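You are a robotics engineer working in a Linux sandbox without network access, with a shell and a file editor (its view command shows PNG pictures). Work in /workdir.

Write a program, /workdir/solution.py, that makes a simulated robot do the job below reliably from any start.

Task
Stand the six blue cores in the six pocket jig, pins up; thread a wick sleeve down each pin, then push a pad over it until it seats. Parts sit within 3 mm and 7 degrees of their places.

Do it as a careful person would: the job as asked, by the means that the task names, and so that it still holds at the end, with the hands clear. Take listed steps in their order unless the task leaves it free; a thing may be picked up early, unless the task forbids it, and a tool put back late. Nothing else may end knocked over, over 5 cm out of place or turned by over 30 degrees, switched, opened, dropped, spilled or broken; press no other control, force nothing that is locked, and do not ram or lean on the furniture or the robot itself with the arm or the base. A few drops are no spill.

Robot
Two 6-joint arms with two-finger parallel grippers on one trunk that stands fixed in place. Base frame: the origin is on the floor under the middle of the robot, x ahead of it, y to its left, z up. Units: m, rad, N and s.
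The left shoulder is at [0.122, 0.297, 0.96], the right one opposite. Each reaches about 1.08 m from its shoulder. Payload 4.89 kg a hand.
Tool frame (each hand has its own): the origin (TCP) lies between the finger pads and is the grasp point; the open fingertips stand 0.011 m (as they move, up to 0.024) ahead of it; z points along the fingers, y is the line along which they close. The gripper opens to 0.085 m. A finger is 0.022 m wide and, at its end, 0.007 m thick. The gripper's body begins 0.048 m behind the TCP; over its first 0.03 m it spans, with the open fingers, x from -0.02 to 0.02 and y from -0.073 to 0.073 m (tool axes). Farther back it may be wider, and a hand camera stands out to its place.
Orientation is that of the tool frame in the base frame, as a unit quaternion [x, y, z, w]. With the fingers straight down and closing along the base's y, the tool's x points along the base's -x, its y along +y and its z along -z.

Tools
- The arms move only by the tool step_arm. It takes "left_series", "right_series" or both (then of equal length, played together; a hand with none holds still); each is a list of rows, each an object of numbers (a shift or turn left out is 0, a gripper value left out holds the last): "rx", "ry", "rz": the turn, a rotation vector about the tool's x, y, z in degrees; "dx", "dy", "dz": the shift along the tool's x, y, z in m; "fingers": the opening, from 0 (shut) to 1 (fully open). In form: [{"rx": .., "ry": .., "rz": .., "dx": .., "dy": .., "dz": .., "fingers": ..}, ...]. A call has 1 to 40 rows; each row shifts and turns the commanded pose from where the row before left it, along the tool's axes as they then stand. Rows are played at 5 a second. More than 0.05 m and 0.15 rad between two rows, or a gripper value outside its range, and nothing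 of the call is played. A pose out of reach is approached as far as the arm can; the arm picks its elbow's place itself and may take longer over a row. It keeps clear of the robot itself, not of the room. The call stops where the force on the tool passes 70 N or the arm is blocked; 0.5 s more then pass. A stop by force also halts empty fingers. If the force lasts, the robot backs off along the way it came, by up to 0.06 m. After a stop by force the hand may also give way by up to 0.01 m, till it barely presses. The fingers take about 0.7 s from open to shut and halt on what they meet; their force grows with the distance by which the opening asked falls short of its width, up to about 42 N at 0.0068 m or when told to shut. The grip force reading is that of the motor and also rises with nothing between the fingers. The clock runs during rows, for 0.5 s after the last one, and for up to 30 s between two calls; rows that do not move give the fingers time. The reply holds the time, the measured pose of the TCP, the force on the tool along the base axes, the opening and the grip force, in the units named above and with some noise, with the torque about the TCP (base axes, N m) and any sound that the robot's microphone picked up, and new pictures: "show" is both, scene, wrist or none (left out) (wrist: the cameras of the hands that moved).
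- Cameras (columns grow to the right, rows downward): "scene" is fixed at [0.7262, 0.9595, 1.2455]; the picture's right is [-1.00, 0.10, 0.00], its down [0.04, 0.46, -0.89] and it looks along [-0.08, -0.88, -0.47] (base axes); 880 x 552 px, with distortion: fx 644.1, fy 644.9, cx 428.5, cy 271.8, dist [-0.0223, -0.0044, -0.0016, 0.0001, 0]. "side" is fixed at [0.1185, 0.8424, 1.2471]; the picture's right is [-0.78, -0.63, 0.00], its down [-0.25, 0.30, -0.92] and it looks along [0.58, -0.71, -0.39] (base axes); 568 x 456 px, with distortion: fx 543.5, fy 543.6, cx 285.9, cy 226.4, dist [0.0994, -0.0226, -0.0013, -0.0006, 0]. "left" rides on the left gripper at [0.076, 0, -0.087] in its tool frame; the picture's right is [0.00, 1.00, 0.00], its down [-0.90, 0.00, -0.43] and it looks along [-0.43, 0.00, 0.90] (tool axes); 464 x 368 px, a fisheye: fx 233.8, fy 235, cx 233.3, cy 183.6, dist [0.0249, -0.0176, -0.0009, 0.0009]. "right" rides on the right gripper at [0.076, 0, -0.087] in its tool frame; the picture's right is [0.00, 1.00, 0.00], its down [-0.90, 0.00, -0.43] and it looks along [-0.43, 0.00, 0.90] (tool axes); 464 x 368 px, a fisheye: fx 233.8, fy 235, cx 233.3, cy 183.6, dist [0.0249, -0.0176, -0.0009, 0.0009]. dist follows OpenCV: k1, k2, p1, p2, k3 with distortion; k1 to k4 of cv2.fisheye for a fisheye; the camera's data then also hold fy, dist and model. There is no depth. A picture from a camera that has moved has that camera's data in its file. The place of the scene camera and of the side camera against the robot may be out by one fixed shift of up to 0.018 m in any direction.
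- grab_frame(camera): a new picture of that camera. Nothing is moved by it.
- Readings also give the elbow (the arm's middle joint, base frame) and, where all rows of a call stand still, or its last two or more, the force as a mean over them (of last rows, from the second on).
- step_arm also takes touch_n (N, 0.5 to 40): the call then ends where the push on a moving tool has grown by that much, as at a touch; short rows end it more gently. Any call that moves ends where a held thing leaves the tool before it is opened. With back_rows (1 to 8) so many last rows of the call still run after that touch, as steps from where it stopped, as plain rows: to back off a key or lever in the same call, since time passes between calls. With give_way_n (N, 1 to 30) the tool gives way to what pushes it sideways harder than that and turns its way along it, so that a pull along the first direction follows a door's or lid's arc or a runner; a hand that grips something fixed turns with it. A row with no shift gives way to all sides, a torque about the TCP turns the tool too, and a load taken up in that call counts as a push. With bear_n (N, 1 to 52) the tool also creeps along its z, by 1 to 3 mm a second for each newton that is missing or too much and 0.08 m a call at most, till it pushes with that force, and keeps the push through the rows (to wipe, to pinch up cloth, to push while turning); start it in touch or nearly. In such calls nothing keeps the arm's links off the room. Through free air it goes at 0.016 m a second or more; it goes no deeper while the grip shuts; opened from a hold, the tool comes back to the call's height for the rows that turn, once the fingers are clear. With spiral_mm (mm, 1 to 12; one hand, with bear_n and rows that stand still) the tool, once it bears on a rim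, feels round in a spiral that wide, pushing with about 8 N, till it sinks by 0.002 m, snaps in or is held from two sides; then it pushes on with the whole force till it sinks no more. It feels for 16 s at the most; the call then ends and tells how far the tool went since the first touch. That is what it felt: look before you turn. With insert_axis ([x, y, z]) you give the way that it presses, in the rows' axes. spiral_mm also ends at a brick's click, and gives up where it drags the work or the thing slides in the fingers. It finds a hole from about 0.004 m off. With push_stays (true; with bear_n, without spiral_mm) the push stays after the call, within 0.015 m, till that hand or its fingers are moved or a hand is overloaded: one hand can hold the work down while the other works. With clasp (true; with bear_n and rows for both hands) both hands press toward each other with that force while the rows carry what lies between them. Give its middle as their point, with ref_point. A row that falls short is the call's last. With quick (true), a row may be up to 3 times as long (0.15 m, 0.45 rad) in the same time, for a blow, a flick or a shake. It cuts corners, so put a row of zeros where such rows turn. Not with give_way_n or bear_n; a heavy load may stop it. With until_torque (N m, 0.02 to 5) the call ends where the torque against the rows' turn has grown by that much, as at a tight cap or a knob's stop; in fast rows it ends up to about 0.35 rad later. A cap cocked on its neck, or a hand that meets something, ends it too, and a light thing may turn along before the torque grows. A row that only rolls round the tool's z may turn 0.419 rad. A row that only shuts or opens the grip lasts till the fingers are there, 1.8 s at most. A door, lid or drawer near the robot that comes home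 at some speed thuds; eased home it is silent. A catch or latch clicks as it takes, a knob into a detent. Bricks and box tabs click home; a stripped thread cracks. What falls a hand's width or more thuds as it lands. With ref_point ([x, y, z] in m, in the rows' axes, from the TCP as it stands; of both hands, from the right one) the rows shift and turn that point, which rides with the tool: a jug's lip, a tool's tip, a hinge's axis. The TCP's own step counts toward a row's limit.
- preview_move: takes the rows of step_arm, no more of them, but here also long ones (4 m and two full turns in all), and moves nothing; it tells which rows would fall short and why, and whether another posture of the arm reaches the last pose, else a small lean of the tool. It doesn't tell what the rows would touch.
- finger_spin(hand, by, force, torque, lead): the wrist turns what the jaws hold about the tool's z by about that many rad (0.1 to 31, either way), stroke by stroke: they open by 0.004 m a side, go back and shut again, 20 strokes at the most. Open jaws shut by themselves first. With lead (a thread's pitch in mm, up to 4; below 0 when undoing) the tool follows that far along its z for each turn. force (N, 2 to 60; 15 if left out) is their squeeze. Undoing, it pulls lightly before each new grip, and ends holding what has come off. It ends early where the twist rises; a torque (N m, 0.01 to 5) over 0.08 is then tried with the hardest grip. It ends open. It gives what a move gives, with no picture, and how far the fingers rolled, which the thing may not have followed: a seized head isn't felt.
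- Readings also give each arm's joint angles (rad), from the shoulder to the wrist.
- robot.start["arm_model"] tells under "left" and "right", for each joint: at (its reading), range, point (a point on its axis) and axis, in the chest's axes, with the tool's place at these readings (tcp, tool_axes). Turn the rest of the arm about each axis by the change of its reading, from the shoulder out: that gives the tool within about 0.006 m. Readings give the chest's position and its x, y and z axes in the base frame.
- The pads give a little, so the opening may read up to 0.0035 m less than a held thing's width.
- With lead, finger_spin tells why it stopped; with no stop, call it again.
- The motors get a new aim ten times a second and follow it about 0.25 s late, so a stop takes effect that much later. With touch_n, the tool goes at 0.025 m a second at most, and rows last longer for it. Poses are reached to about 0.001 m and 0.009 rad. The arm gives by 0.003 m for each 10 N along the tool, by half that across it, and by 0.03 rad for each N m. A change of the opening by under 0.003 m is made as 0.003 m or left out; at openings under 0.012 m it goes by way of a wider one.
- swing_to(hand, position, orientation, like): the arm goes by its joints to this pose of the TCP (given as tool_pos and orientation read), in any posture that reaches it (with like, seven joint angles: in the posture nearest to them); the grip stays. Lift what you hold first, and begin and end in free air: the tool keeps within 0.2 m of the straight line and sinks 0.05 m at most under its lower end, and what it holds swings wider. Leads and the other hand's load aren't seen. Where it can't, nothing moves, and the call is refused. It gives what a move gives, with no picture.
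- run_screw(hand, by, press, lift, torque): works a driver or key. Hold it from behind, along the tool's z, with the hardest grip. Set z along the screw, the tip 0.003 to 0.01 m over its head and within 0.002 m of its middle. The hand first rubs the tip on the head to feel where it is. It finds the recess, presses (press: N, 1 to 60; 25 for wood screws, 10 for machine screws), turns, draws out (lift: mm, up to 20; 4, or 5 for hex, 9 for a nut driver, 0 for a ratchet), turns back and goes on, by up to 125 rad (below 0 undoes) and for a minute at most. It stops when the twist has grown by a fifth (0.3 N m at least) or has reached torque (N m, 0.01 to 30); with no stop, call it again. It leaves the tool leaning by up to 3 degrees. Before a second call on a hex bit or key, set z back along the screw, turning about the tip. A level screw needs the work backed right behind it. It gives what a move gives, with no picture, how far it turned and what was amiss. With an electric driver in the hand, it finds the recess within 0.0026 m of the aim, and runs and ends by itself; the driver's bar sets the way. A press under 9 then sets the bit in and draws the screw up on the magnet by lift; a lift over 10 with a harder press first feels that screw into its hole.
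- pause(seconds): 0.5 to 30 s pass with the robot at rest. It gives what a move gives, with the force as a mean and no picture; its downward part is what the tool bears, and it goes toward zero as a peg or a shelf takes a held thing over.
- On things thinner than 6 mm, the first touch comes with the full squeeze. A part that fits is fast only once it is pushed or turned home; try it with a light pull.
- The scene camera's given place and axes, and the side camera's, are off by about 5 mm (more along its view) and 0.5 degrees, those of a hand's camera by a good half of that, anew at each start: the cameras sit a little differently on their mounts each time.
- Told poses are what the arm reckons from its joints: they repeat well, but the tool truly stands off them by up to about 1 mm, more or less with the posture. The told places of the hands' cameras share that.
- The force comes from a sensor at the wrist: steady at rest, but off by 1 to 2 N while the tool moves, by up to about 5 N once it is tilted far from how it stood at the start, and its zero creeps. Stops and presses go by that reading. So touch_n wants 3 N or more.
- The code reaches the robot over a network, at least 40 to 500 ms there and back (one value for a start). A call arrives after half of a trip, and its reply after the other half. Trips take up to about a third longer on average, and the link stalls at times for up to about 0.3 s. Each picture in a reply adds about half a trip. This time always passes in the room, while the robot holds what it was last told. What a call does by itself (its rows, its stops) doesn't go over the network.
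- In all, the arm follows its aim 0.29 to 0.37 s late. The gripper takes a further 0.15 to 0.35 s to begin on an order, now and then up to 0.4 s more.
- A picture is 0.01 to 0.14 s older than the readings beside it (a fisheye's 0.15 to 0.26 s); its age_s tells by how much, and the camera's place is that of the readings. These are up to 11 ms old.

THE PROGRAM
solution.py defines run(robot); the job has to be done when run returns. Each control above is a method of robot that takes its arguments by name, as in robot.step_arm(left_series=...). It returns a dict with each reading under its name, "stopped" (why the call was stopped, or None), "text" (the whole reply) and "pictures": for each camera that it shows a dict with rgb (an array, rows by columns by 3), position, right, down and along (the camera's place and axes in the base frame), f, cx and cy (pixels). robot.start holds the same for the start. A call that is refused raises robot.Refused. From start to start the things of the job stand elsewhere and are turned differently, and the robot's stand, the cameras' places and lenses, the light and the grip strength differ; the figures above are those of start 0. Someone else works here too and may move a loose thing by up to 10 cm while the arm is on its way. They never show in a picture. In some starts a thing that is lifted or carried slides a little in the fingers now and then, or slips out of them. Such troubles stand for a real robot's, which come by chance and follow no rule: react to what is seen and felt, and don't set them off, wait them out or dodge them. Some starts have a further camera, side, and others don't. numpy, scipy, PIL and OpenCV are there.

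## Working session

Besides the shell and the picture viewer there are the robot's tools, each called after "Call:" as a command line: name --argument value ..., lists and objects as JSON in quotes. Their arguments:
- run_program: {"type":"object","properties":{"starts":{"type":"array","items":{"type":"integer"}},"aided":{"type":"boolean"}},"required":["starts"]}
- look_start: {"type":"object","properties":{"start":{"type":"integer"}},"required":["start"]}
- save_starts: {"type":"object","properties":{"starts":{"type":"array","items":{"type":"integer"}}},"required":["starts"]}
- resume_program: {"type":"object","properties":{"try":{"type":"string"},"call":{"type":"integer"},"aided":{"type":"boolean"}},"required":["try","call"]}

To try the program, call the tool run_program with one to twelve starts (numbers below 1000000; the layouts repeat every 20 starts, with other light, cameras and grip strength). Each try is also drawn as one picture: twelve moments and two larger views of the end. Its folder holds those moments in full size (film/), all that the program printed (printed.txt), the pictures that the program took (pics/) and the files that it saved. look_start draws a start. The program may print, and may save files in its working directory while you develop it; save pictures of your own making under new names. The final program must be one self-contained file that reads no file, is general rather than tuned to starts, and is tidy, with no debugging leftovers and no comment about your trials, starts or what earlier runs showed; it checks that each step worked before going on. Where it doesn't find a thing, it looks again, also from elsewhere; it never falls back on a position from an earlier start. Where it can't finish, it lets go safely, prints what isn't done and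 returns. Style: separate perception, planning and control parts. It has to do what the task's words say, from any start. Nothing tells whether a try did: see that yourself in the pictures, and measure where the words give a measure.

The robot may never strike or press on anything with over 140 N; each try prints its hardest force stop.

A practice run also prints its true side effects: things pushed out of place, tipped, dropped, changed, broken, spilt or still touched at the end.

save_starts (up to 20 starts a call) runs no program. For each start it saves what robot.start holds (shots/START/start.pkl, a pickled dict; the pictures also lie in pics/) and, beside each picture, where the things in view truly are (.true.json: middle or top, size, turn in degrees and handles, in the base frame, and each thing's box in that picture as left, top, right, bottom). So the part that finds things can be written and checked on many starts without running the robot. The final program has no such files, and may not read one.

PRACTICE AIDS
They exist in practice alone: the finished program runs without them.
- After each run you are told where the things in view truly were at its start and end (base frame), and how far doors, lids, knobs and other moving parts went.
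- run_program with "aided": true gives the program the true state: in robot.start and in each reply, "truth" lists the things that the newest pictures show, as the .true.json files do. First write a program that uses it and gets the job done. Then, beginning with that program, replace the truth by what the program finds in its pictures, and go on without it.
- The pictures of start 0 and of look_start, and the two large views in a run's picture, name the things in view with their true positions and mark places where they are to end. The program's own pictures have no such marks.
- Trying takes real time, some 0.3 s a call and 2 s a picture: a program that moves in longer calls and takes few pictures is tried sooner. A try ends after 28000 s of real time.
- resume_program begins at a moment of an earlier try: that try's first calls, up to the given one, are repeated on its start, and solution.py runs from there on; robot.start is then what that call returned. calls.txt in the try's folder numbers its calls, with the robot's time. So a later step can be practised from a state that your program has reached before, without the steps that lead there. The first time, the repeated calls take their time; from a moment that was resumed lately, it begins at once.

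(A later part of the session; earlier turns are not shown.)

```bash
cd /workdir && cat src/10_cam.py src/11_fit.py src/12_jig.py src/16_measure.py
```

```text
# ======================================================================================
# Perception
# ======================================================================================

FAINT_EDGE = 12.0      # grey levels a pixel at which an edge counts half
EDGE_SCATTER = 1.5     # pixels, allowing for errors that neighbouring edge points share


class View:
    """One picture of a hand camera, with the hand's pose and opening at that moment."""

    def __init__(self, picture, mount, opening):
        axes = np.array([picture["right"], picture["down"], picture["along"]]).T
        self.told = make_pose(picture["position"], Rotation.from_matrix(axes).as_matrix())
        self.mount, self.opening = mount, opening
        self.tool = self.told @ inverse(mount.nominal)
        self.rgb = np.asarray(picture["rgb"], np.float32)
        self.focal = np.array([picture["f"], picture["fy"]])
        self.middle = np.array([picture["cx"], picture["cy"]])
        self.distortion = np.array(picture["dist"])
        self._clear, self._tensors = None, {}

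    @property
    def pose(self):
        return self.told @ self.mount.correction

    @property
    def eye(self):
        return self.pose[:3, 3]

    def _bend(self, angle):
        return np.polyval([*self.distortion[::-1], 1.0], angle ** 2)

    def project(self, points, pose=None):
        pose = self.pose if pose is None else pose
        local = (np.asarray(points, float) - pose[:3, 3]) @ pose[:3, :3]
        radius = np.hypot(local[..., 0], local[..., 1]) + 1e-12
        angle = np.arctan2(radius, local[..., 2])
        scale = np.minimum(angle, 1.5) * self._bend(np.minimum(angle, 1.5)) / radius
        return local[..., :2] * scale[..., None] * self.focal + self.middle

    def ray(self, pixels):
        flat = (np.asarray(pixels, float) - self.middle) / self.focal
        radius = angle = np.hypot(flat[..., 0], flat[..., 1]) + 1e-12
        for _ in range(6):
            angle = radius / self._bend(angle)
        sideways = flat * (np.sin(angle) / radius)[..., None]
        return np.concatenate([sideways, np.cos(angle)[..., None]], -1) @ self.pose[:3, :3].T

    def on_plane(self, pixels, point, normal=Z):
        ray = self.ray(pixels)
        return self.eye + ray * ((point - self.eye) @ normal / (ray @ normal))[..., None]

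    def at(self, pixels, image=None):
        """Interpolated values of the picture, or of a map of the same size."""
        image = self.rgb if image is None else image
        pixels = np.asarray(pixels, np.float32)
        sheet = pixels.reshape(-1, pixels.shape[-2] if pixels.ndim > 1 else 1, 2)
        values = cv2.remap(image, sheet[..., 0], sheet[..., 1], cv2.INTER_LINEAR)
        return values.reshape(pixels.shape[:-1] + image.shape[2:])

    def sample(self, points, image=None):
        return self.at(self.project(points), image)

    def contrast(self, pixels, normals, blur):
        """Change of colour along the normals, less half of that across them."""
        if blur not in self._tensors:
            smooth = cv2.GaussianBlur(self.rgb, (0, 0), blur)
            down, across = np.gradient(smooth, axis=(0, 1))
            self._tensors[blur] = np.dstack([(a * b).sum(axis=-1) for a, b in
                                             ((across, across), (across, down), (down, down))])
        xx, xy, yy = np.moveaxis(self.at(pixels, self._tensors[blur]), -1, 0)
        along = xx * normals[..., 0] ** 2 + 2 * xy * normals[..., 0] * normals[..., 1] + yy * normals[..., 1] ** 2
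        return np.maximum(np.sqrt(np.abs(along)) - 0.5 * np.sqrt(np.abs(xx + yy - along)), 0)

    @property
    def clear(self):
        """1 where the picture shows the room, 0 on the lens's rim and on the hand itself."""
        if self._clear is None:
            rows, columns = np.indices(self.rgb.shape[:2])
            radius = np.hypot(*((np.dstack([columns, rows]) - self.middle) / self.focal).T).T
            clear = (radius < 0.97).astype(np.uint8)
            clear[:2], clear[-2:], clear[:, :2], clear[:, -2:] = 0, 0, 0, 0
            hand = np.zeros_like(clear)
            for low, high in hand_boxes(self.opening)[:-HOUSING_BOXES]:
                outline = self.project(apply(self.tool, box_points(low, high, 0.02)))
                cv2.fillConvexPoly(hand, cv2.convexHull(np.rint(outline).astype(np.int32)), 1)
            grown = 3 if self.mount.calibrated else 21
            clear[cv2.dilate(hand, np.ones((grown, grown), np.uint8)) > 0] = 0
            self._clear = clear.astype(np.float32)
        return self._clear

    def shows(self, points):
        return self.sample(points, self.clear) > 0.99

    def behind(self, load):
        """The same view, less what a part in the hand hides."""
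        view = copy.copy(self)
        view._clear = self.clear.copy()
        for solid in load.kind.bulk:
            rim = self.project(apply(self.tool @ load.pose, solid.vertices))
            cv2.fillConvexPoly(view._clear, cv2.convexHull(np.rint(rim).astype(np.int32)), 0)
        view._clear = cv2.erode(view._clear, np.ones((3, 3), np.uint8))
        return view

    def with_hand(self):
        """The same view, with the hand itself counted as visible."""
        view = copy.copy(self)
        view._clear = np.ones_like(self.clear)
        return view


@dataclass
class Mount:
    """Where a camera sits on its hand: as told, and the correction found by calibration."""
    nominal: np.ndarray
    correction: np.ndarray = field(default_factory=lambda: np.eye(4))
    calibrated: bool = False


def grid(origin, across, down, half_across, half_down, step):
    """Points of a plane patch, as rows along 'down' and columns along 'across'."""
    a, b = (step * np.arange(-round(h / step), round(h / step) + 1) for h in (half_across, half_down))
    return origin + a[None, :, None] * across + b[:, None, None] * down


def peak(values):
    """Index, to a fraction, of the largest value along the last axis."""
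    index = np.clip(values.argmax(-1), 1, values.shape[-1] - 2)
    a, b, c = (np.take_along_axis(values, index[..., None] + k, -1)[..., 0] for k in (-1, 0, 1))
    return index + np.clip(0.5 * (a - c) / np.minimum(a - 2 * b + c, -1e-9), -1, 1)



def outline(solids, view, pose):
    """Points on the edges of a model that the view shows and their directions, in the model's frame.

    Also gives each point's share, which is less than 1 where edges fall together in the picture.
    """
    eye = apply(inverse(pose), view.eye)
    starts, runs = (np.vstack(column) for column in zip(*(solid.edges(eye) for solid in solids)))
    spacing = 2.0 * np.linalg.norm(eye) / view.focal[0]
    lengths = np.linalg.norm(np.cross(runs, unit(eye)), axis=1) / spacing
    ends = np.cumsum(lengths)
    marks = np.arange(0.5, ends[-1])
    edge = np.searchsorted(ends, marks)
    points = starts[edge] + runs[edge] * (1 - (ends[edge] - marks) / lengths[edge])[:, None]
    seen = view.shows(apply(pose, points))
    for solid in solids:
        seen &= ~solid.hides(points, eye)
    pixels = view.project(apply(pose, points[seen]))
    crowd = cKDTree(pixels).query_ball_point(pixels, 1.7, return_length=True)
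    return points[seen], unit(runs[edge][seen]), 1 / np.maximum(crowd, 1)


def in_picture(view, points, directions):
    """Pixels of points on edges, and the edges' normals in the picture."""
    pixels = view.project(points)
    return pixels, unit(view.project(points + 0.1 * MM * directions) - pixels)[..., ::-1] * [1, -1]


def edge_scores(solids, views, poses, blur):
    """How well the model's edges lie on edges of the pictures at each of some poses of like attitude."""
    poses = np.asarray(poses)
    total, count = np.zeros(len(poses)), 1
    for view in views:
        points, directions, shares = outline(solids, view, poses[len(poses) // 2])
        if len(points):
            turned = poses[:, :3, :3].transpose(0, 2, 1)
            pixels, normals = in_picture(view, points @ turned + poses[:, None, :3, 3], directions @ turned)
            contrast = view.contrast(pixels, normals, blur)
            total += contrast / (contrast + FAINT_EDGE) @ shares
            count += shares.sum()
    return total / count


def nearest_edges(view, pixels, normals, reach):
    """For each pixel, how far along its normal the likeliest edge lies, and how distinct it is."""
    steps = np.arange(-6, 7) * min(reach / 3, 1.0)
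    profile = view.contrast(pixels[:, None] + steps[:, None] * normals[:, None], normals[:, None], 0.6)
    before, here, after = profile[:, :-2], profile[:, 1:-1], profile[:, 2:]
    strength = here / (here + FAINT_EDGE) * (here >= before) * (here > after)
    offsets = steps[1:-1] + (steps[1] - steps[0]) * 0.5 * (before - after) / np.minimum(before - 2 * here + after, -1e-9)
    best = (strength * np.exp(-0.5 * (offsets / reach) ** 2)).argmax(axis=1)[:, None]
    offsets, strength = (np.take_along_axis(values, best, 1)[:, 0] for values in (offsets, strength))
    return np.where(strength > 0, offsets, 0), strength


def refine(solids, views, pose, freedom):
    """Fit a model's pose to the edges in the pictures; returns it and the share of edges found.

    Each row of 'freedom' is a motion (shift, then turn about the base's origin) as large as is plausible.
    """
    amounts, fitted, support = np.zeros(len(freedom)), pose, 0.0
    for reach in (3.0, 3.0, 2.0, 1.5, 1.2, 1.2):
        rows = []
        for view in views:
            points, directions, shares = outline(solids, view, fitted)
            if len(points):
                points = apply(fitted, points)
                pixels, normals = in_picture(view, points, directions @ fitted[:3, :3].T)
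                moves = freedom[:, None, :3] + np.cross(freedom[:, None, 3:], points)
                slopes = ((view.project(points + 0.01 * moves) - pixels) * normals).sum(axis=-1).T / 0.01
                rows.append(np.column_stack([slopes, *nearest_edges(view, pixels, normals, reach), shares]))
        if not rows:
            return pose, 0.0
        rows = np.vstack(rows)
        slopes, (offsets, strength, shares) = rows[:, :-3], rows[:, -3:].T
        step = np.zeros(len(freedom))
        for _ in range(3):
            weights = shares * strength / (1 + ((offsets - slopes @ step) / (0.5 * reach)) ** 2) / EDGE_SCATTER ** 2
            normal = slopes.T * weights
            step = np.linalg.solve(normal @ slopes + np.eye(len(step)), normal @ offsets - amounts)
        amounts += step
        fitted = moved(fitted, step @ freedom)
        support = np.average(strength * np.exp(-0.5 * ((offsets - slopes @ step) / 0.8) ** 2), weights=shares)
    return fitted, support


def moved(pose, motion):
    """The pose after a small motion (shift, then turn about the base's origin)."""
    position = pose[:3, 3]
    return make_pose(position + motion[:3] + np.cross(motion[3:], position), turn(motion[3:]) @ pose[:3, :3])


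def motions(pivot, shifts=(), turns=()):
    """Rows of freedom for a fit: these shifts, and these turns about the pivot."""
    return np.array([[*shift, 0, 0, 0] for shift in shifts] + [[*np.cross(pivot, swing), *swing] for swing in turns])


def best_shift(solids, views, pose, shifts, blur=1.0):
    """The pose, shifted by that one of the shifts at which the model's edges fit best."""
    poses = np.tile(pose, (len(shifts), 1, 1))
    poses[:, :3, 3] += shifts
    scores = edge_scores(solids, views, poses, blur)
    return poses[scores.argmax()], scores.max()


def square(half, step):
    """Level shifts on a grid."""
    return grid(0, X, Y, half, half, step).reshape(-1, 3)

def orange_map(rgb):
    red, green, blue = np.moveaxis(rgb, -1, 0)
    hue = (green - blue) / np.maximum(red - blue, 1)
    return red * ((red - blue > 0.17 * red + 8) & (hue > 0.2) & (hue < 0.74))


def pocket_offsets():
    return (np.arange(POCKETS) - (POCKETS - 1) / 2) * POCKET_PITCH


def jig_pose(middle, angle):
    """The jig's frame: amid the pockets' rims, x along the row, y towards the robot."""
    return make_pose(middle, turn(Z * angle))


def find_jig(view):
    """Rough pose of the jig from one picture, by matching its row of orange rims."""
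    step = 1.5 * MM
    low, high = np.array(WORKSPACE)
    middle = np.array([*(low + high) / 2, BENCH_GUESS + POCKET_HEIGHT])
    points = grid(middle, X, Y, *(high - low) / 2, step)
    image = view.sample(points, orange_map(view.rgb) * view.clear)
    patch = grid(0, X, Y, 0.19, 0.19, step)
    best = (0.0, None)
    for angle in np.radians(np.arange(0, 180, 2.5)):
        local = patch @ turn(Z * angle)
        along = np.abs(local[..., 0] % POCKET_PITCH - POCKET_PITCH / 2)
        within = lambda size: (along < size[0] / 2) & (np.abs(local[..., 1]) < size[1] / 2)
        row = np.abs(local[..., 0]) < POCKETS * POCKET_PITCH / 2
        template = (row * (within(POCKET_BLOCK) - 2.0 * within(POCKET_HOLE))).astype(np.float32)
        score = cv2.filter2D(image, -1, template, borderType=cv2.BORDER_CONSTANT)
        score /= np.maximum(template, 0).sum()
        if score.max() > best[0]:
            best = (score.max(), jig_pose(points.reshape(-1, 3)[score.argmax()], angle))
    return best[1] if best[0] > 60 else None


def measure_pockets(view, jig, search):
    """Pixels of the middles of those pockets' rims that the view shows well, by pocket number."""
    row = [Prism(*(solid.high - solid.low)[:2] / MM, 0, 0, x=offset / MM)
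           for offset in pocket_offsets() for solid in POCKET.looks]
    jig, _ = best_shift(row, [view], jig, square(search, MM))
    pixels = {}
    for index, offset in enumerate(pocket_offsets()):
        pocket = jig @ make_pose(offset * X)
        corners = apply(pocket, 1.1 * POCKET.looks[0].corners)
        if unit(view.eye - pocket[:3, 3])[2] > 0.5 and view.shows(corners).all():
            pocket, _ = best_shift(POCKET.looks, [view], pocket, square(search / 4, MM / 2))
            pocket, support = refine(POCKET.looks, [view], pocket, motions(0, (5 * MM * X, 5 * MM * Y)))
            if support > 0.3:
                pixels[index] = view.project(pocket[:3, 3])
    return pixels


def measure_fingers(view):
    """Middles of the open fingers' grey strips, as pairs of base-frame point and pixel."""
    pairs, view = [], view.with_hand()
    for side in (-1, 1):
        middle = (FINGER_STRIP_AT + view.opening / 2 * Y) * [1, side, 1]
        strip = view.tool @ make_pose(middle, np.column_stack([Y, Z, X]))
        found, _ = best_shift([FINGER_STRIP], [view], strip, square(4 * MM, MM / 2) @ strip[:3, :3].T)
        found, support = refine([FINGER_STRIP], [view], found, motions(0, 5 * MM * strip[:3, :2].T))
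        if support > 0.4:
            pairs.append((strip[:3, 3], view.project(found[:3, 3])))
    return pairs


def calibrate(views, jig):
    """Fit the camera's mount and the jig's pose to the pockets and fingers in pictures of one hand.

    Each picture of the jig may be off by a small shift of its own, as the arm is. Sets the mount's
    correction and returns the jig's pose, or None if too little of it shows.
    """
    mount = views[0].mount
    spread = np.array([3 * MM, 3 * MM, 8 * MM, 0.004, 0.004, 0.004] + [0.35 * MM] * (3 * len(views)))
    state = np.array([*jig[:3, 3], np.arctan2(jig[1, 0], jig[0, 0]), *np.zeros(len(spread))])

    def errors(x):
        correction = make_pose(x[4:7], turn(x[7:10]))
        middles = apply(jig_pose(x[:3], x[3]), np.outer(pocket_offsets(), X))
        misses = [view.project(point, view.told @ correction) - pixel
                  for view, rims, strips, shift in zip(views, pockets, fingers, x[10:].reshape(-1, 3))
                  for point, pixel in [(middles[index] + shift, pixel) for index, pixel in rims.items()] + strips]
        return np.concatenate([np.ravel(misses) / 0.2, x[4:] / spread, [(x[2] - jig[2, 3]) / 0.02]])

    for search, rough in ((16 * MM, True), (4 * MM, False)):
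        pockets = [measure_pockets(view, jig_pose(state[:3], state[3]), search) for view in views]
        fingers = [[] if rough else measure_fingers(view) for view in views]
        if sum(map(len, pockets)) < 6:
            return None
        fit = least_squares(errors, state, loss="soft_l1", f_scale=1.5, x_scale=0.001)
        state = fit.x
        mount.correction = make_pose(state[4:7], turn(state[7:10]))
    mount.calibrated = True
    trace("calibrate", sum(map(len, pockets)) + 100 * sum(map(len, fingers)), state[4:7] * 1000, np.degrees(state[7:10]), state[:3] * 1000, np.degrees(state[3]), "rms px", 0.2 * np.sqrt(np.mean(fit.fun[:-len(spread) - 1] ** 2)), "shift", np.abs(state[10:]).max() * 1000)
    return jig_pose(state[:3], state[3])


def stack_looks(layers):
    """What shows of a pocket with that many parts in place, in the pocket's frame."""
    if layers == 0:
        return POCKET.looks
    shown = [(POCKET.looks[:1], 0.0), (CORE.looks[1:], CORE.seat), (SLEEVE.looks[:1], SLEEVE.seat), (PAD.looks[:1], PAD.seat)]
    return [solid.shifted(height * Z) for solids, height in shown[:layers + 1] for solid in solids]


def locate_jig(view, jig, layers):
    """The jig's pose as this very picture has it, given how many parts each pocket holds."""
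    solids = [solid.shifted(offset * X) for offset, count in zip(pocket_offsets(), layers)
              if count is not None for solid in stack_looks(count)]
    return refine(solids, [view], jig, motions(0, 0.8 * MM * np.eye(3)))


def locate_pin(view, pocket, layers):
    """The pocket's frame, moved onto the pin of the core that stands in it."""
    return refine(stack_looks(layers)[2:], [view], pocket, motions(pocket[:3, 3], 0.6 * MM * np.eye(3)[:2], [0.02 * Z]))


def measure_held(view, load):
    """The pose of a part in the fingers, where it may have slid, and the share of its edges found."""
    tool, start = view.tool, view.tool @ load.pose
    looks = SQUEEZED_PAD if load.kind is PAD else load.kind.looks
    across, closing, along = tool[:3, :3].T
    pivot = apply(tool, (fingertip(view.opening) - 8 * MM) * Z)
    steady, support = refine(looks, [view], start, motions(pivot, 0.6 * MM * tool[:3, :3].T, [0.01 * closing]))
    slid, _ = best_shift(looks, [view], start, np.outer(np.arange(-3, 14, 0.5) * MM, along))
    slid, slid_support = refine(looks, [view], slid,
                                motions(pivot, (2 * MM * along, 0.3 * MM * across, 0.6 * MM * closing), [0.02 * closing]))
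    TRACE["held"] = np.array([support, slid_support, (slid - start)[:3, 3] @ along / MM])
    if (slid - start)[:3, 3] @ along > 2.2 * MM and slid_support > support:
        return inverse(tool) @ slid, slid_support
    return inverse(tool) @ steady, support


def fit_seated(kind, views, pocket):
    """The pose of a core or pad in a pocket, where it may stand too high or turned, and its share of edges."""
    looks, yaws = (CORE.looks[1:], (0, 180)) if kind is CORE else (PAD.looks[:1], range(0, 180, 10))
    shifts = grid(16 * MM * Z, pocket[:3, 0], 2 * Z, 2 * MM, 8.5 * MM, 0.5 * MM).reshape(-1, 3)
    trials = [best_shift(looks, views, pocket @ make_pose(kind.seat * Z, turn(Z * np.radians(yaw))), shifts) for yaw in yaws]
    return max((refine(looks, views, pose, motions(pose[:3, 3], (0.7 * MM * X, 0.7 * MM * Y, 2 * MM * Z), [0.08 * Z]))
                for pose, _ in sorted(trials, key=second, reverse=True)[:3]), key=second)


def pad_yaw(view, pocket, height):
    """By how much a pad with its foot at that height is turned against its pocket, from a steep view."""
    trials = [best_shift(LIT_PAD_TOP, [view], pocket @ make_pose(height * Z, turn(Z * np.radians(yaw))),
                         square(2.5 * MM, MM / 2)) for yaw in range(0, 180, 6)]
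    pose, support = max((refine(LIT_PAD_TOP, [view], pose, level_motions(Part(PAD, pose), 1.5 * MM, 0.1))
                         for pose, _ in sorted(trials, key=second, reverse=True)[:3]), key=second)
    trace("  pad top", support)
    yaw = signed_angle(pocket[:3, 0], pose[:3, 0], Z)
    return (yaw + np.pi / 2) % np.pi - np.pi / 2 if support > CLEAR_FIT else None


def sleeve_share(view, pocket):
    """Near 1 if the stem over a pocket has edges as far apart as a sleeve's, near 0 if as a bare pin's."""
    step = MM / 4
    across = unit(np.cross(Z, view.eye - pocket[:3, 3]))
    patch = view.sample(grid(apply(pocket, 38 * MM * Z), across, Z, 6 * MM, 8 * MM, step))
    light = patch.sum(axis=-1, keepdims=True) + 30
    hues = np.dstack([patch / light, 0.1 * np.log(light)])
    edges = np.median(np.linalg.norm(np.gradient(hues, axis=1), axis=-1), axis=0)
    middles = len(edges) // 2 + np.arange(-6, 7)
    wide, narrow = (np.minimum(edges[middles - half], edges[middles + half]).max()
                    for half in (round(3.2 * MM / step), round(1.3 * MM / step)))
    return wide / max(wide + narrow, 1e-9)
```

```bash
cd /workdir && cat src/14_find.py src/60_scout.py
```

```text
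def greenness(rgb):
    return rgb[..., 1] - rgb[..., 0]


def paleness(rgb):
    red, green, blue = np.moveaxis(rgb, -1, 0)
    return np.float32((red > 0.9 * green) & (blue > 0.88 * red) & (blue < 1.15 * green) & (green > 130))


def blueness(rgb):
    return np.float32((rgb[..., 2] > 1.15 * rgb[..., 1] + 8) & (rgb[..., 2] > rgb[..., 0] + 35))


# How a part shows from above: its colour, the size of that patch, the colour's least share, the spacing.
SIGNATURES = {CORE: (blueness, 15 * MM, 0.3, 20 * MM), SLEEVE: (paleness, 4 * MM, 0.5, 12 * MM),
              PAD: (paleness, 21 * MM, 0.55, 27 * MM)}
FLAT_ATTITUDES = {CORE: [(86, 0), (86, 180)], SLEEVE: [(90, 0)], PAD: [(90, 0), (0, 0)]}
LEANING_ATTITUDES = [(75, 0), (105, 0), (90, 20), (90, -20)]
FAINT_FIT, CLEAR_FIT = 0.3, 0.38      # shares of a model's edges that suggest a part, and that show it


class Overhead:
    """The bench from above, pieced together from pictures at one height; 'screens' are boxes that hide it."""

    def __init__(self, views, jig, screens, height, step=1.5 * MM):
        (x0, x1), (y0, y1) = SURVEYED
        self.step, self.bench = step, jig[2, 3] - POCKET_HEIGHT
        self.frame = jig @ make_pose([(x0 + x1) / 2, (y0 + y1) / 2, height - POCKET_HEIGHT])
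        self.points = apply(self.frame, grid(0, X, Y, (x1 - x0) / 2, (y1 - y0) / 2, step))
        self.layers = []
        for view in views:
            pixels = view.project(self.points)
            steepness = unit(view.eye - self.points)[..., 2]
            weight = np.float32(view.at(pixels, view.clear) * steepness * (steepness > 0.55))
            eye = apply(inverse(self.frame), view.eye)
            for frame, low, high in screens:
                corners = apply(inverse(self.frame) @ frame, list(itertools.product(*zip(low, high))))
                corners[:, 2] = np.clip(corners[:, 2], -height, 0.9 * eye[2])
                shadow = eye + (corners - eye) * (eye[2] / (eye[2] - corners[:, 2]))[:, None]
                cells = np.rint((shadow[:, :2] + [(x1 - x0) / 2, (y1 - y0) / 2]) / step).astype(np.int32)
                cv2.fillConvexPoly(weight, cv2.convexHull(cells), 0)
            self.layers.append((view.at(pixels), weight))
        self.weight = sum(weight for _, weight in self.layers)

    def mean(self, measure, size):
        """The measure, averaged over the pictures and over squares of that size; and how well each is seen."""
        window = (2 * round(size / self.step / 2) + 1,) * 2
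        total = cv2.blur(sum(measure(rgb) * weight for rgb, weight in self.layers), window)
        weight = cv2.blur(self.weight, window)
        return total / np.maximum(weight, 1e-3), weight

    def spots(self, measure, size, least, apart):
        """Middles of the patches of about that size where the measure is high."""
        share, weight = self.mean(measure, size)
        share = cv2.GaussianBlur(share * np.minimum(weight / 0.5, 1), (0, 0), size / self.step / 3)
        found = []
        while share.max() > least and len(found) < 30:
            found.append(self.points.reshape(-1, 3)[share.argmax()])
            share[np.linalg.norm(self.points - found[-1], axis=-1) < apart] = 0
        return found

    def find_holder(self, views, kind, sign):
        """The rack, which is greener than the bench (sign 1), or the tray, which is less so (sign -1)."""
        green, weight = self.mean(greenness, 0)
        image = sign * (green - np.median(green[weight > 0.3])) * (weight > 0.3)
        half = kind.bulk[0].high[:2]
        patch = grid(0, X, Y, 0.16, 0.16, 2 * self.step)
        best = (8.0, None)
        for angle in np.radians(np.arange(0, 180, 3)):
            beyond = (np.abs(patch @ turn(Z * angle))[..., :2] - half).max(axis=-1)
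            inside, around = (beyond < 0) & (beyond > -0.02), (beyond > 0) & (beyond < 0.012)
            template = np.float32(inside / inside.sum() - around / around.sum())
            score = cv2.filter2D(np.float32(image[::2, ::2]), -1, template, borderType=cv2.BORDER_CONSTANT)
            if score.max() > best[0]:
                middle = self.points[::2, ::2].reshape(-1, 3)[score.argmax()]
                best = (score.max(), make_pose([*middle[:2], self.bench], self.frame[:3, :3] @ turn(Z * angle)))
        if best[1] is None:
            return None
        near = best_views(views, best[1][:3, 3])
        swings = [best[1] @ make_pose(0, turn(Z * angle)) for angle in np.radians(np.arange(-4, 4.1, 1))]
        pose, _ = max((best_shift(kind.looks, near, pose, square(6 * MM, 1.5 * MM)) for pose in swings), key=second)
        pose, support = refine(kind.looks, near, pose, motions(pose[:3, 3], (5 * MM * X, 5 * MM * Y), [0.05 * Z]))
        trace("holder", kind.name, best[0], support)
        return Part(kind, pose) if support > 0.2 else None


def second(pair):
    return pair[1]


def best_views(views, point, count=3):
    """The nearest views that show the surroundings of a point."""
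    around = point + square(0.015, 0.015)
    showing = [view for view in views if view.shows(around).all() and unit(view.eye - point)[2] > 0.2]
    return sorted(showing, key=lambda view: np.linalg.norm(view.eye - point))[:count]


def resting_pose(kind, rotation, anchor, spot, floor):
    """A part in this attitude on a floor at that height, with its anchor point over the spot."""
    lowest = min((solid.vertices @ rotation[2]).min() for solid in kind.looks)
    return make_pose([*(spot - rotation @ anchor)[:2], floor - lowest], rotation)


def level_motions(part, shift, swing):
    return motions(part.middle, shift * np.eye(3)[:2], [swing * Z])


def free_motions(part, shift, swing):
    return motions(part.middle, shift * np.eye(3), swing * np.eye(3))


def anchor_of(kind):
    """The point of a part by which its colour gives it away."""
    return (CELL.low + CELL.high) / 2 if kind is CORE else kind.length / 2 * Z


def resting_trials(kind, views, spot, floor, attitudes):
    """The few poses about a spot, in these attitudes (pitch and roll), that fit the pictures best."""
    if kind is CORE:
        yaws, shifts = range(0, 360, 6), square(3 * MM, 1.5 * MM)
    else:
        yaws, shifts = range(0, 180, 10), square(8 * MM, 2 * MM if kind is PAD else MM)
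    trials = []
    for (pitch, roll), yaw in itertools.product(attitudes, yaws):
        rotation = turn(Z * np.radians(yaw)) @ turn(X * np.radians(pitch)) @ turn(Z * np.radians(roll))
        pose = resting_pose(kind, rotation, anchor_of(kind), spot, floor)
        trials.append(best_shift(kind.looks, views, pose, shifts, 1.4))
    return [Part(kind, pose) for pose, _ in sorted(trials, key=second, reverse=True)[:4]]


def fit_loose(kind, views, spot, floor, close=False):
    """The likeliest pose of a loose part about a spot, and the share of its edges found there.

    It is taken to rest flat on the floor unless a tilted pose fits clearly better.
    """
    trials = resting_trials(kind, views, spot, floor, FLAT_ATTITUDES[kind])
    flat = max((refine(kind.looks, views, trial.pose, level_motions(trial, 4 * MM, 0.12)) for trial in trials), key=second)
    if close and kind is PAD:
        trials += resting_trials(kind, views, spot, floor, LEANING_ATTITUDES)
    free = max((refine(kind.looks, views, trial.pose, free_motions(trial, 4 * MM, 0.15)) for trial in trials), key=second)
    TRACE["fit"] = np.array([flat[1], free[1], np.degrees(pose_gap(flat[0], free[0])[1]), (Part(kind, free[0]).middle - Part(kind, flat[0]).middle)[2] * 1000])
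    return free if free[1] > flat[1] + 0.05 else flat


def refit(part, views, search):
    """A loose part's pose, corrected by a small level shift, and the share of its edges found."""
    looks = RACKED_SLEEVE if part.kind is SLEEVE and part.upright else part.kind.looks
    pose, _ = best_shift(looks, views, part.pose, square(search, MM / 2))
    return refine(looks, views, pose, level_motions(Part(part.kind, pose), 1.5 * MM, 0.03))


def fit_closely(part, views, floor):
    if part.kind is SLEEVE and part.upright:
        return refit(part, views, 4 * MM)
    return fit_loose(part.kind, views, apply(part.pose, anchor_of(part.kind)), floor, close=True)


def find_racked(views, rack):
    """The sleeves that stand in the rack."""
    found = []
    for hole in RACK_HOLES:
        sleeve = Part(SLEEVE, rack.pose @ make_pose(hole))
        near = best_views(views, sleeve.middle)
        if near:
            sleeve.pose, support = refit(sleeve, near, 4 * MM)
            trace("  racked", support, tint(sleeve, near))
            if support > FAINT_FIT and tint(sleeve, near) < 0.33:
                found.append(sleeve)
    return found


def tint(sleeve, views):
    """How much greener than white a sleeve's place looks, as a share of the brightness."""
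    axis = apply(sleeve.pose, np.outer(np.linspace(10, 20, 6) * MM, Z))
    colours = np.array([view.sample(axis) for view in views])
    return np.median(greenness(colours) / np.maximum(colours[..., 1], 1))


def find_loose(kind, overhead, views, floor_under, known):
    """Parts of one kind that lie about, the likeliest first; 'known' are things already accounted for."""
    fits = []
    for spot in overhead.spots(*SIGNATURES[kind]):
        near = best_views(views, spot)
        if near and all(part.distance(spot) > 5 * MM for part in known):
            fits.append(fit_loose(kind, near, spot, floor_under(spot)))
            trace("  spot", kind.name, spot * 1000, TRACE["fit"])
    found = []
    for pose, support in sorted(fits, key=second, reverse=True):
        part = Part(kind, pose)
        if support > FAINT_FIT and all(other.distance(part.middle) > 2 * MM for other in [*known, *found]):
            found.append(part)
    return found


class Scout:
    """Takes the hand cameras to where they see well, and keeps the world up to date from their pictures."""

    # Ways to look, each a list of alternatives: the tool's yaw and tilt in degrees.
    ABOVE, SLANTED = [(0, 10), (0, 0), (0, -10), (0, -20)], [(0, -32)]
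    FROM_RIGHT, FROM_LEFT = ([(70 * side, 0), (70 * side, -10), (55 * side, -10), (40 * side, -15)] for side in (1, -1))
    ROUND = [[(yaw, -15), (yaw, 0), (0.7 * yaw, -15), (0.7 * yaw, -30), (0.4 * yaw, -30)] for yaw in (70, 0, -70)]
    STATIONS = {"left": (-0.03, 0.15, 0.33), "right": (-0.2, -0.38, -0.54)}      # along the jig's row

    def __init__(self, world, planner, mover):
        self.world, self.planner, self.mover = world, planner, mover
        self.surveys = 0

    def look_at(self, point, distances, angles, lead, hands=None):
        """A picture of the point from the first of these viewpoints that a hand can get to, or None."""
        for hand in hands or self.mover.hands:
            arm = self.mover.arms[hand]
            poses = look_poses(arm.mount, point, distances, angles, lead)
            for pose in itertools.islice(self.planner.viewpoints(hand, arm.opening, poses), 3):
                with suppress(NoWay):
                    return self.mover.go(hand, pose, look=True)
        return None

    def look_round(self, point, distances, hands=None):
        views = (self.look_at(point, distances, angles, 0.2, hands) for angles in self.ROUND)
        return [view for view in views if view]

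    def scan(self, hand, angles):
        """Pictures of one hand's side of the bench."""
        spots = (apply(self.world.bench, [along, 0.04, 0]) for along in self.STATIONS[hand])
        views = (self.look_at(spot, (0.27, 0.3, 0.33, 0.36), angles, 0.08, [hand]) for spot in spots)
        return [view for view in views if view]

    def orient(self):
        """Find the jig, calibrate both cameras on it and take stock of the bench."""
        trace_tag("first")
        self.world.jig = None
        places = ((0.66, 0.22), (0.66, 0.0), (0.66, 0.4), (0.54, 0.1), (0.78, 0.1))
        sightings = (find_jig(self.mover.go("left", tool_pose([x, y, 1.02], 0, -20), look=True)) for x, y in places)
        self.world.jig = next((jig for jig in sightings if jig is not None), None)
        if self.world.jig is None:
            raise Trouble("the jig is nowhere to be seen")
        views, jigs = [], []
        for hand, along in (("left", 0.0), ("right", -0.06)):
            trace_tag("cal")
            middle = apply(self.world.jig, along * X)
            seen = [self.look_at(middle, (0.18, 0.2, 0.23, 0.26, 0.3), angles, 0.08, [hand])
                    for angles in (self.FROM_RIGHT, self.ABOVE, self.SLANTED, self.FROM_LEFT)]
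            seen = [view for view in seen if view]
            jigs.append(calibrate(seen, self.world.jig) if len(seen) > 1 else None)
            if jigs[-1] is None:
                raise Trouble(f"the {hand} camera could not make out the jig")
            self.world.jig = jigs[-1]
            trace_tag("scan")
            views += seen + self.scan(hand, self.ABOVE)
        mean = np.mean(jigs, axis=0)
        self.world.jig = jig_pose(mean[:3, 3], np.arctan2(mean[1, 0], mean[0, 0]))
        self.take_stock(views)

    def survey(self, spot=None):
        """Look over the whole bench again, each time from elsewhere, and closely about a spot."""
        views, angles = [], (self.ABOVE, self.FROM_RIGHT, self.FROM_LEFT)[self.surveys % 3]
        self.surveys += 1
        trace_tag("search")
        if spot is not None:
            views += self.look_round(np.array([*spot[:2], self.world.bench[2, 3]]), (0.2, 0.23, 0.27))
        for hand in self.mover.hands:
            views += self.scan(hand, angles + self.ABOVE)
        self.take_stock(views)

    def take_stock(self, views):
        world = self.world
        overhead = Overhead(views, world.jig, world.furniture() + world.seated(), 14 * MM)
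        for kind, sign in ((RACK, 1), (TRAY, -1)):
            holder = overhead.find_holder(views, kind, sign)
            if holder:
                world.holders[kind] = holder
        world.loose = find_racked(views, world.holders[RACK]) if RACK in world.holders else []
        for kind in (CORE, PAD, SLEEVE):
            lacking = max(0, world.wanted(kind) - len(world.parts(kind)))
            found = find_loose(kind, overhead, views, world.floor_under, world.loose) if lacking else []
            if len(found) > lacking:
                found = list(itertools.islice(filter(self.inspect, found[:lacking + 6]), lacking))
            world.loose += found
        for part in world.loose:
            trace("stock", part.kind.name, apply(inverse(world.bench), part.middle) * 1000)

    def inspect(self, part, hands=None):
        """Measure a loose part and its neighbours from close by; returns whether it is there."""
        trace_tag("inspect", part.kind.name)
        views = self.look_round(part.middle, (0.15, 0.17, 0.2, 0.24), hands or self.planner.hands_for(part.middle))
        for other in {part, *(other for other in self.world.loose if np.linalg.norm(other.middle - part.middle) < 0.065)}:
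            near = best_views(views, other.middle)
            if other is part or (len(near) == len(self.ROUND) and not other.inspected):
                pose, support = fit_closely(other, near, self.world.floor_under(other.middle)) if near else (None, 0)
                trace("  inspect", other.kind.name, other is part, len(near), support, pose is not None and truth_off(other.kind, pose), TRACE.get("fit"))
                if support > CLEAR_FIT:
                    other.pose, other.inspected = pose, True
        return part.inspected

    def confirm(self, part, view):
        """Check from over a part that it still lies there, and refine its place."""
        pose, support = refit(part, [view], 2.5 * MM)
        trace("  confirm", support, (pose - part.pose)[:3, 3] * 1000, truth_off(part.kind, pose))
        if support < FAINT_FIT or pose_gap(pose, part.pose)[0] > 2.2 * MM:
            part.inspected = False
            raise Trouble(f"a {part.kind.name} seems to have moved")
        part.pose = pose

    def pocket_shift(self, view, index):
        """By how much a pocket, or the pin in it, is off its believed place in this very picture."""
        layers, believed = [len(stack) for stack in self.world.stacks], self.world.pocket(index)
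        jig, support = locate_jig(view, self.world.jig, layers)
        pocket = jig @ inverse(self.world.jig) @ believed
        trace("  jig", support, (pocket - believed)[:3, 3] * 1000)
        if layers[index]:
            pocket, support = locate_pin(view, pocket, layers[index])
            trace("  pin", support, (pocket - believed)[:3, 3] * 1000)
        return (pocket - believed)[:3, 3]

    def find_seated(self, kind, index):
        """The part of this kind that stands in a pocket, as seen from the front; None if there is none."""
        trace_tag("seated", kind.name, index)
        pocket, views, part = self.world.pocket(index), [], None
        for yaw in (0, 35, -35):
            view = self.look_at(apply(pocket, 30 * MM * Z), (0.12, 0.15, 0.18), [(yaw, -48), (yaw, -40), (yaw, -30)], 0.3)
            if view is None:
                continue
            views.append(view)
            if kind is SLEEVE:
                evidence, even, sure = np.mean([sleeve_share(view, pocket) for view in views]), 0.5, 0.65
                pose = self.world.placed(kind, index).pose
            else:
                (pose, evidence), even, sure = fit_seated(kind, views, pocket), 0.36, 0.4
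            trace("  seated", kind.name, index, evidence, (pose - self.world.placed(kind, index).pose)[:3, 3] * 1000, truth_off(kind, pose))
            part = Part(kind, pose) if evidence > even else None
            if evidence > sure:
                break
        if not views:
            raise Trouble(f"pocket {index + 1} cannot be seen")
        return part

    def pad_yaw(self, index, pad):
        """By how much the pad on a pin is turned against its pocket; None if that cannot be made out."""
        trace_tag("yaw", index)
        pocket = self.world.pocket(index)
        for yaw in (0, 40):
            view = self.look_at(apply(pad.pose, PAD.length * Z), (0.14, 0.16, 0.19), [(yaw, -20), (yaw, -10), (yaw, -30)], 0.25)
            angle = pad_yaw(view, pocket, (pad.pose - pocket)[2, 3]) if view else None
            trace("  yaw", angle and np.degrees(angle), truth_off(PAD, pad.pose))
            if angle is not None:
                return angle
        return None
```

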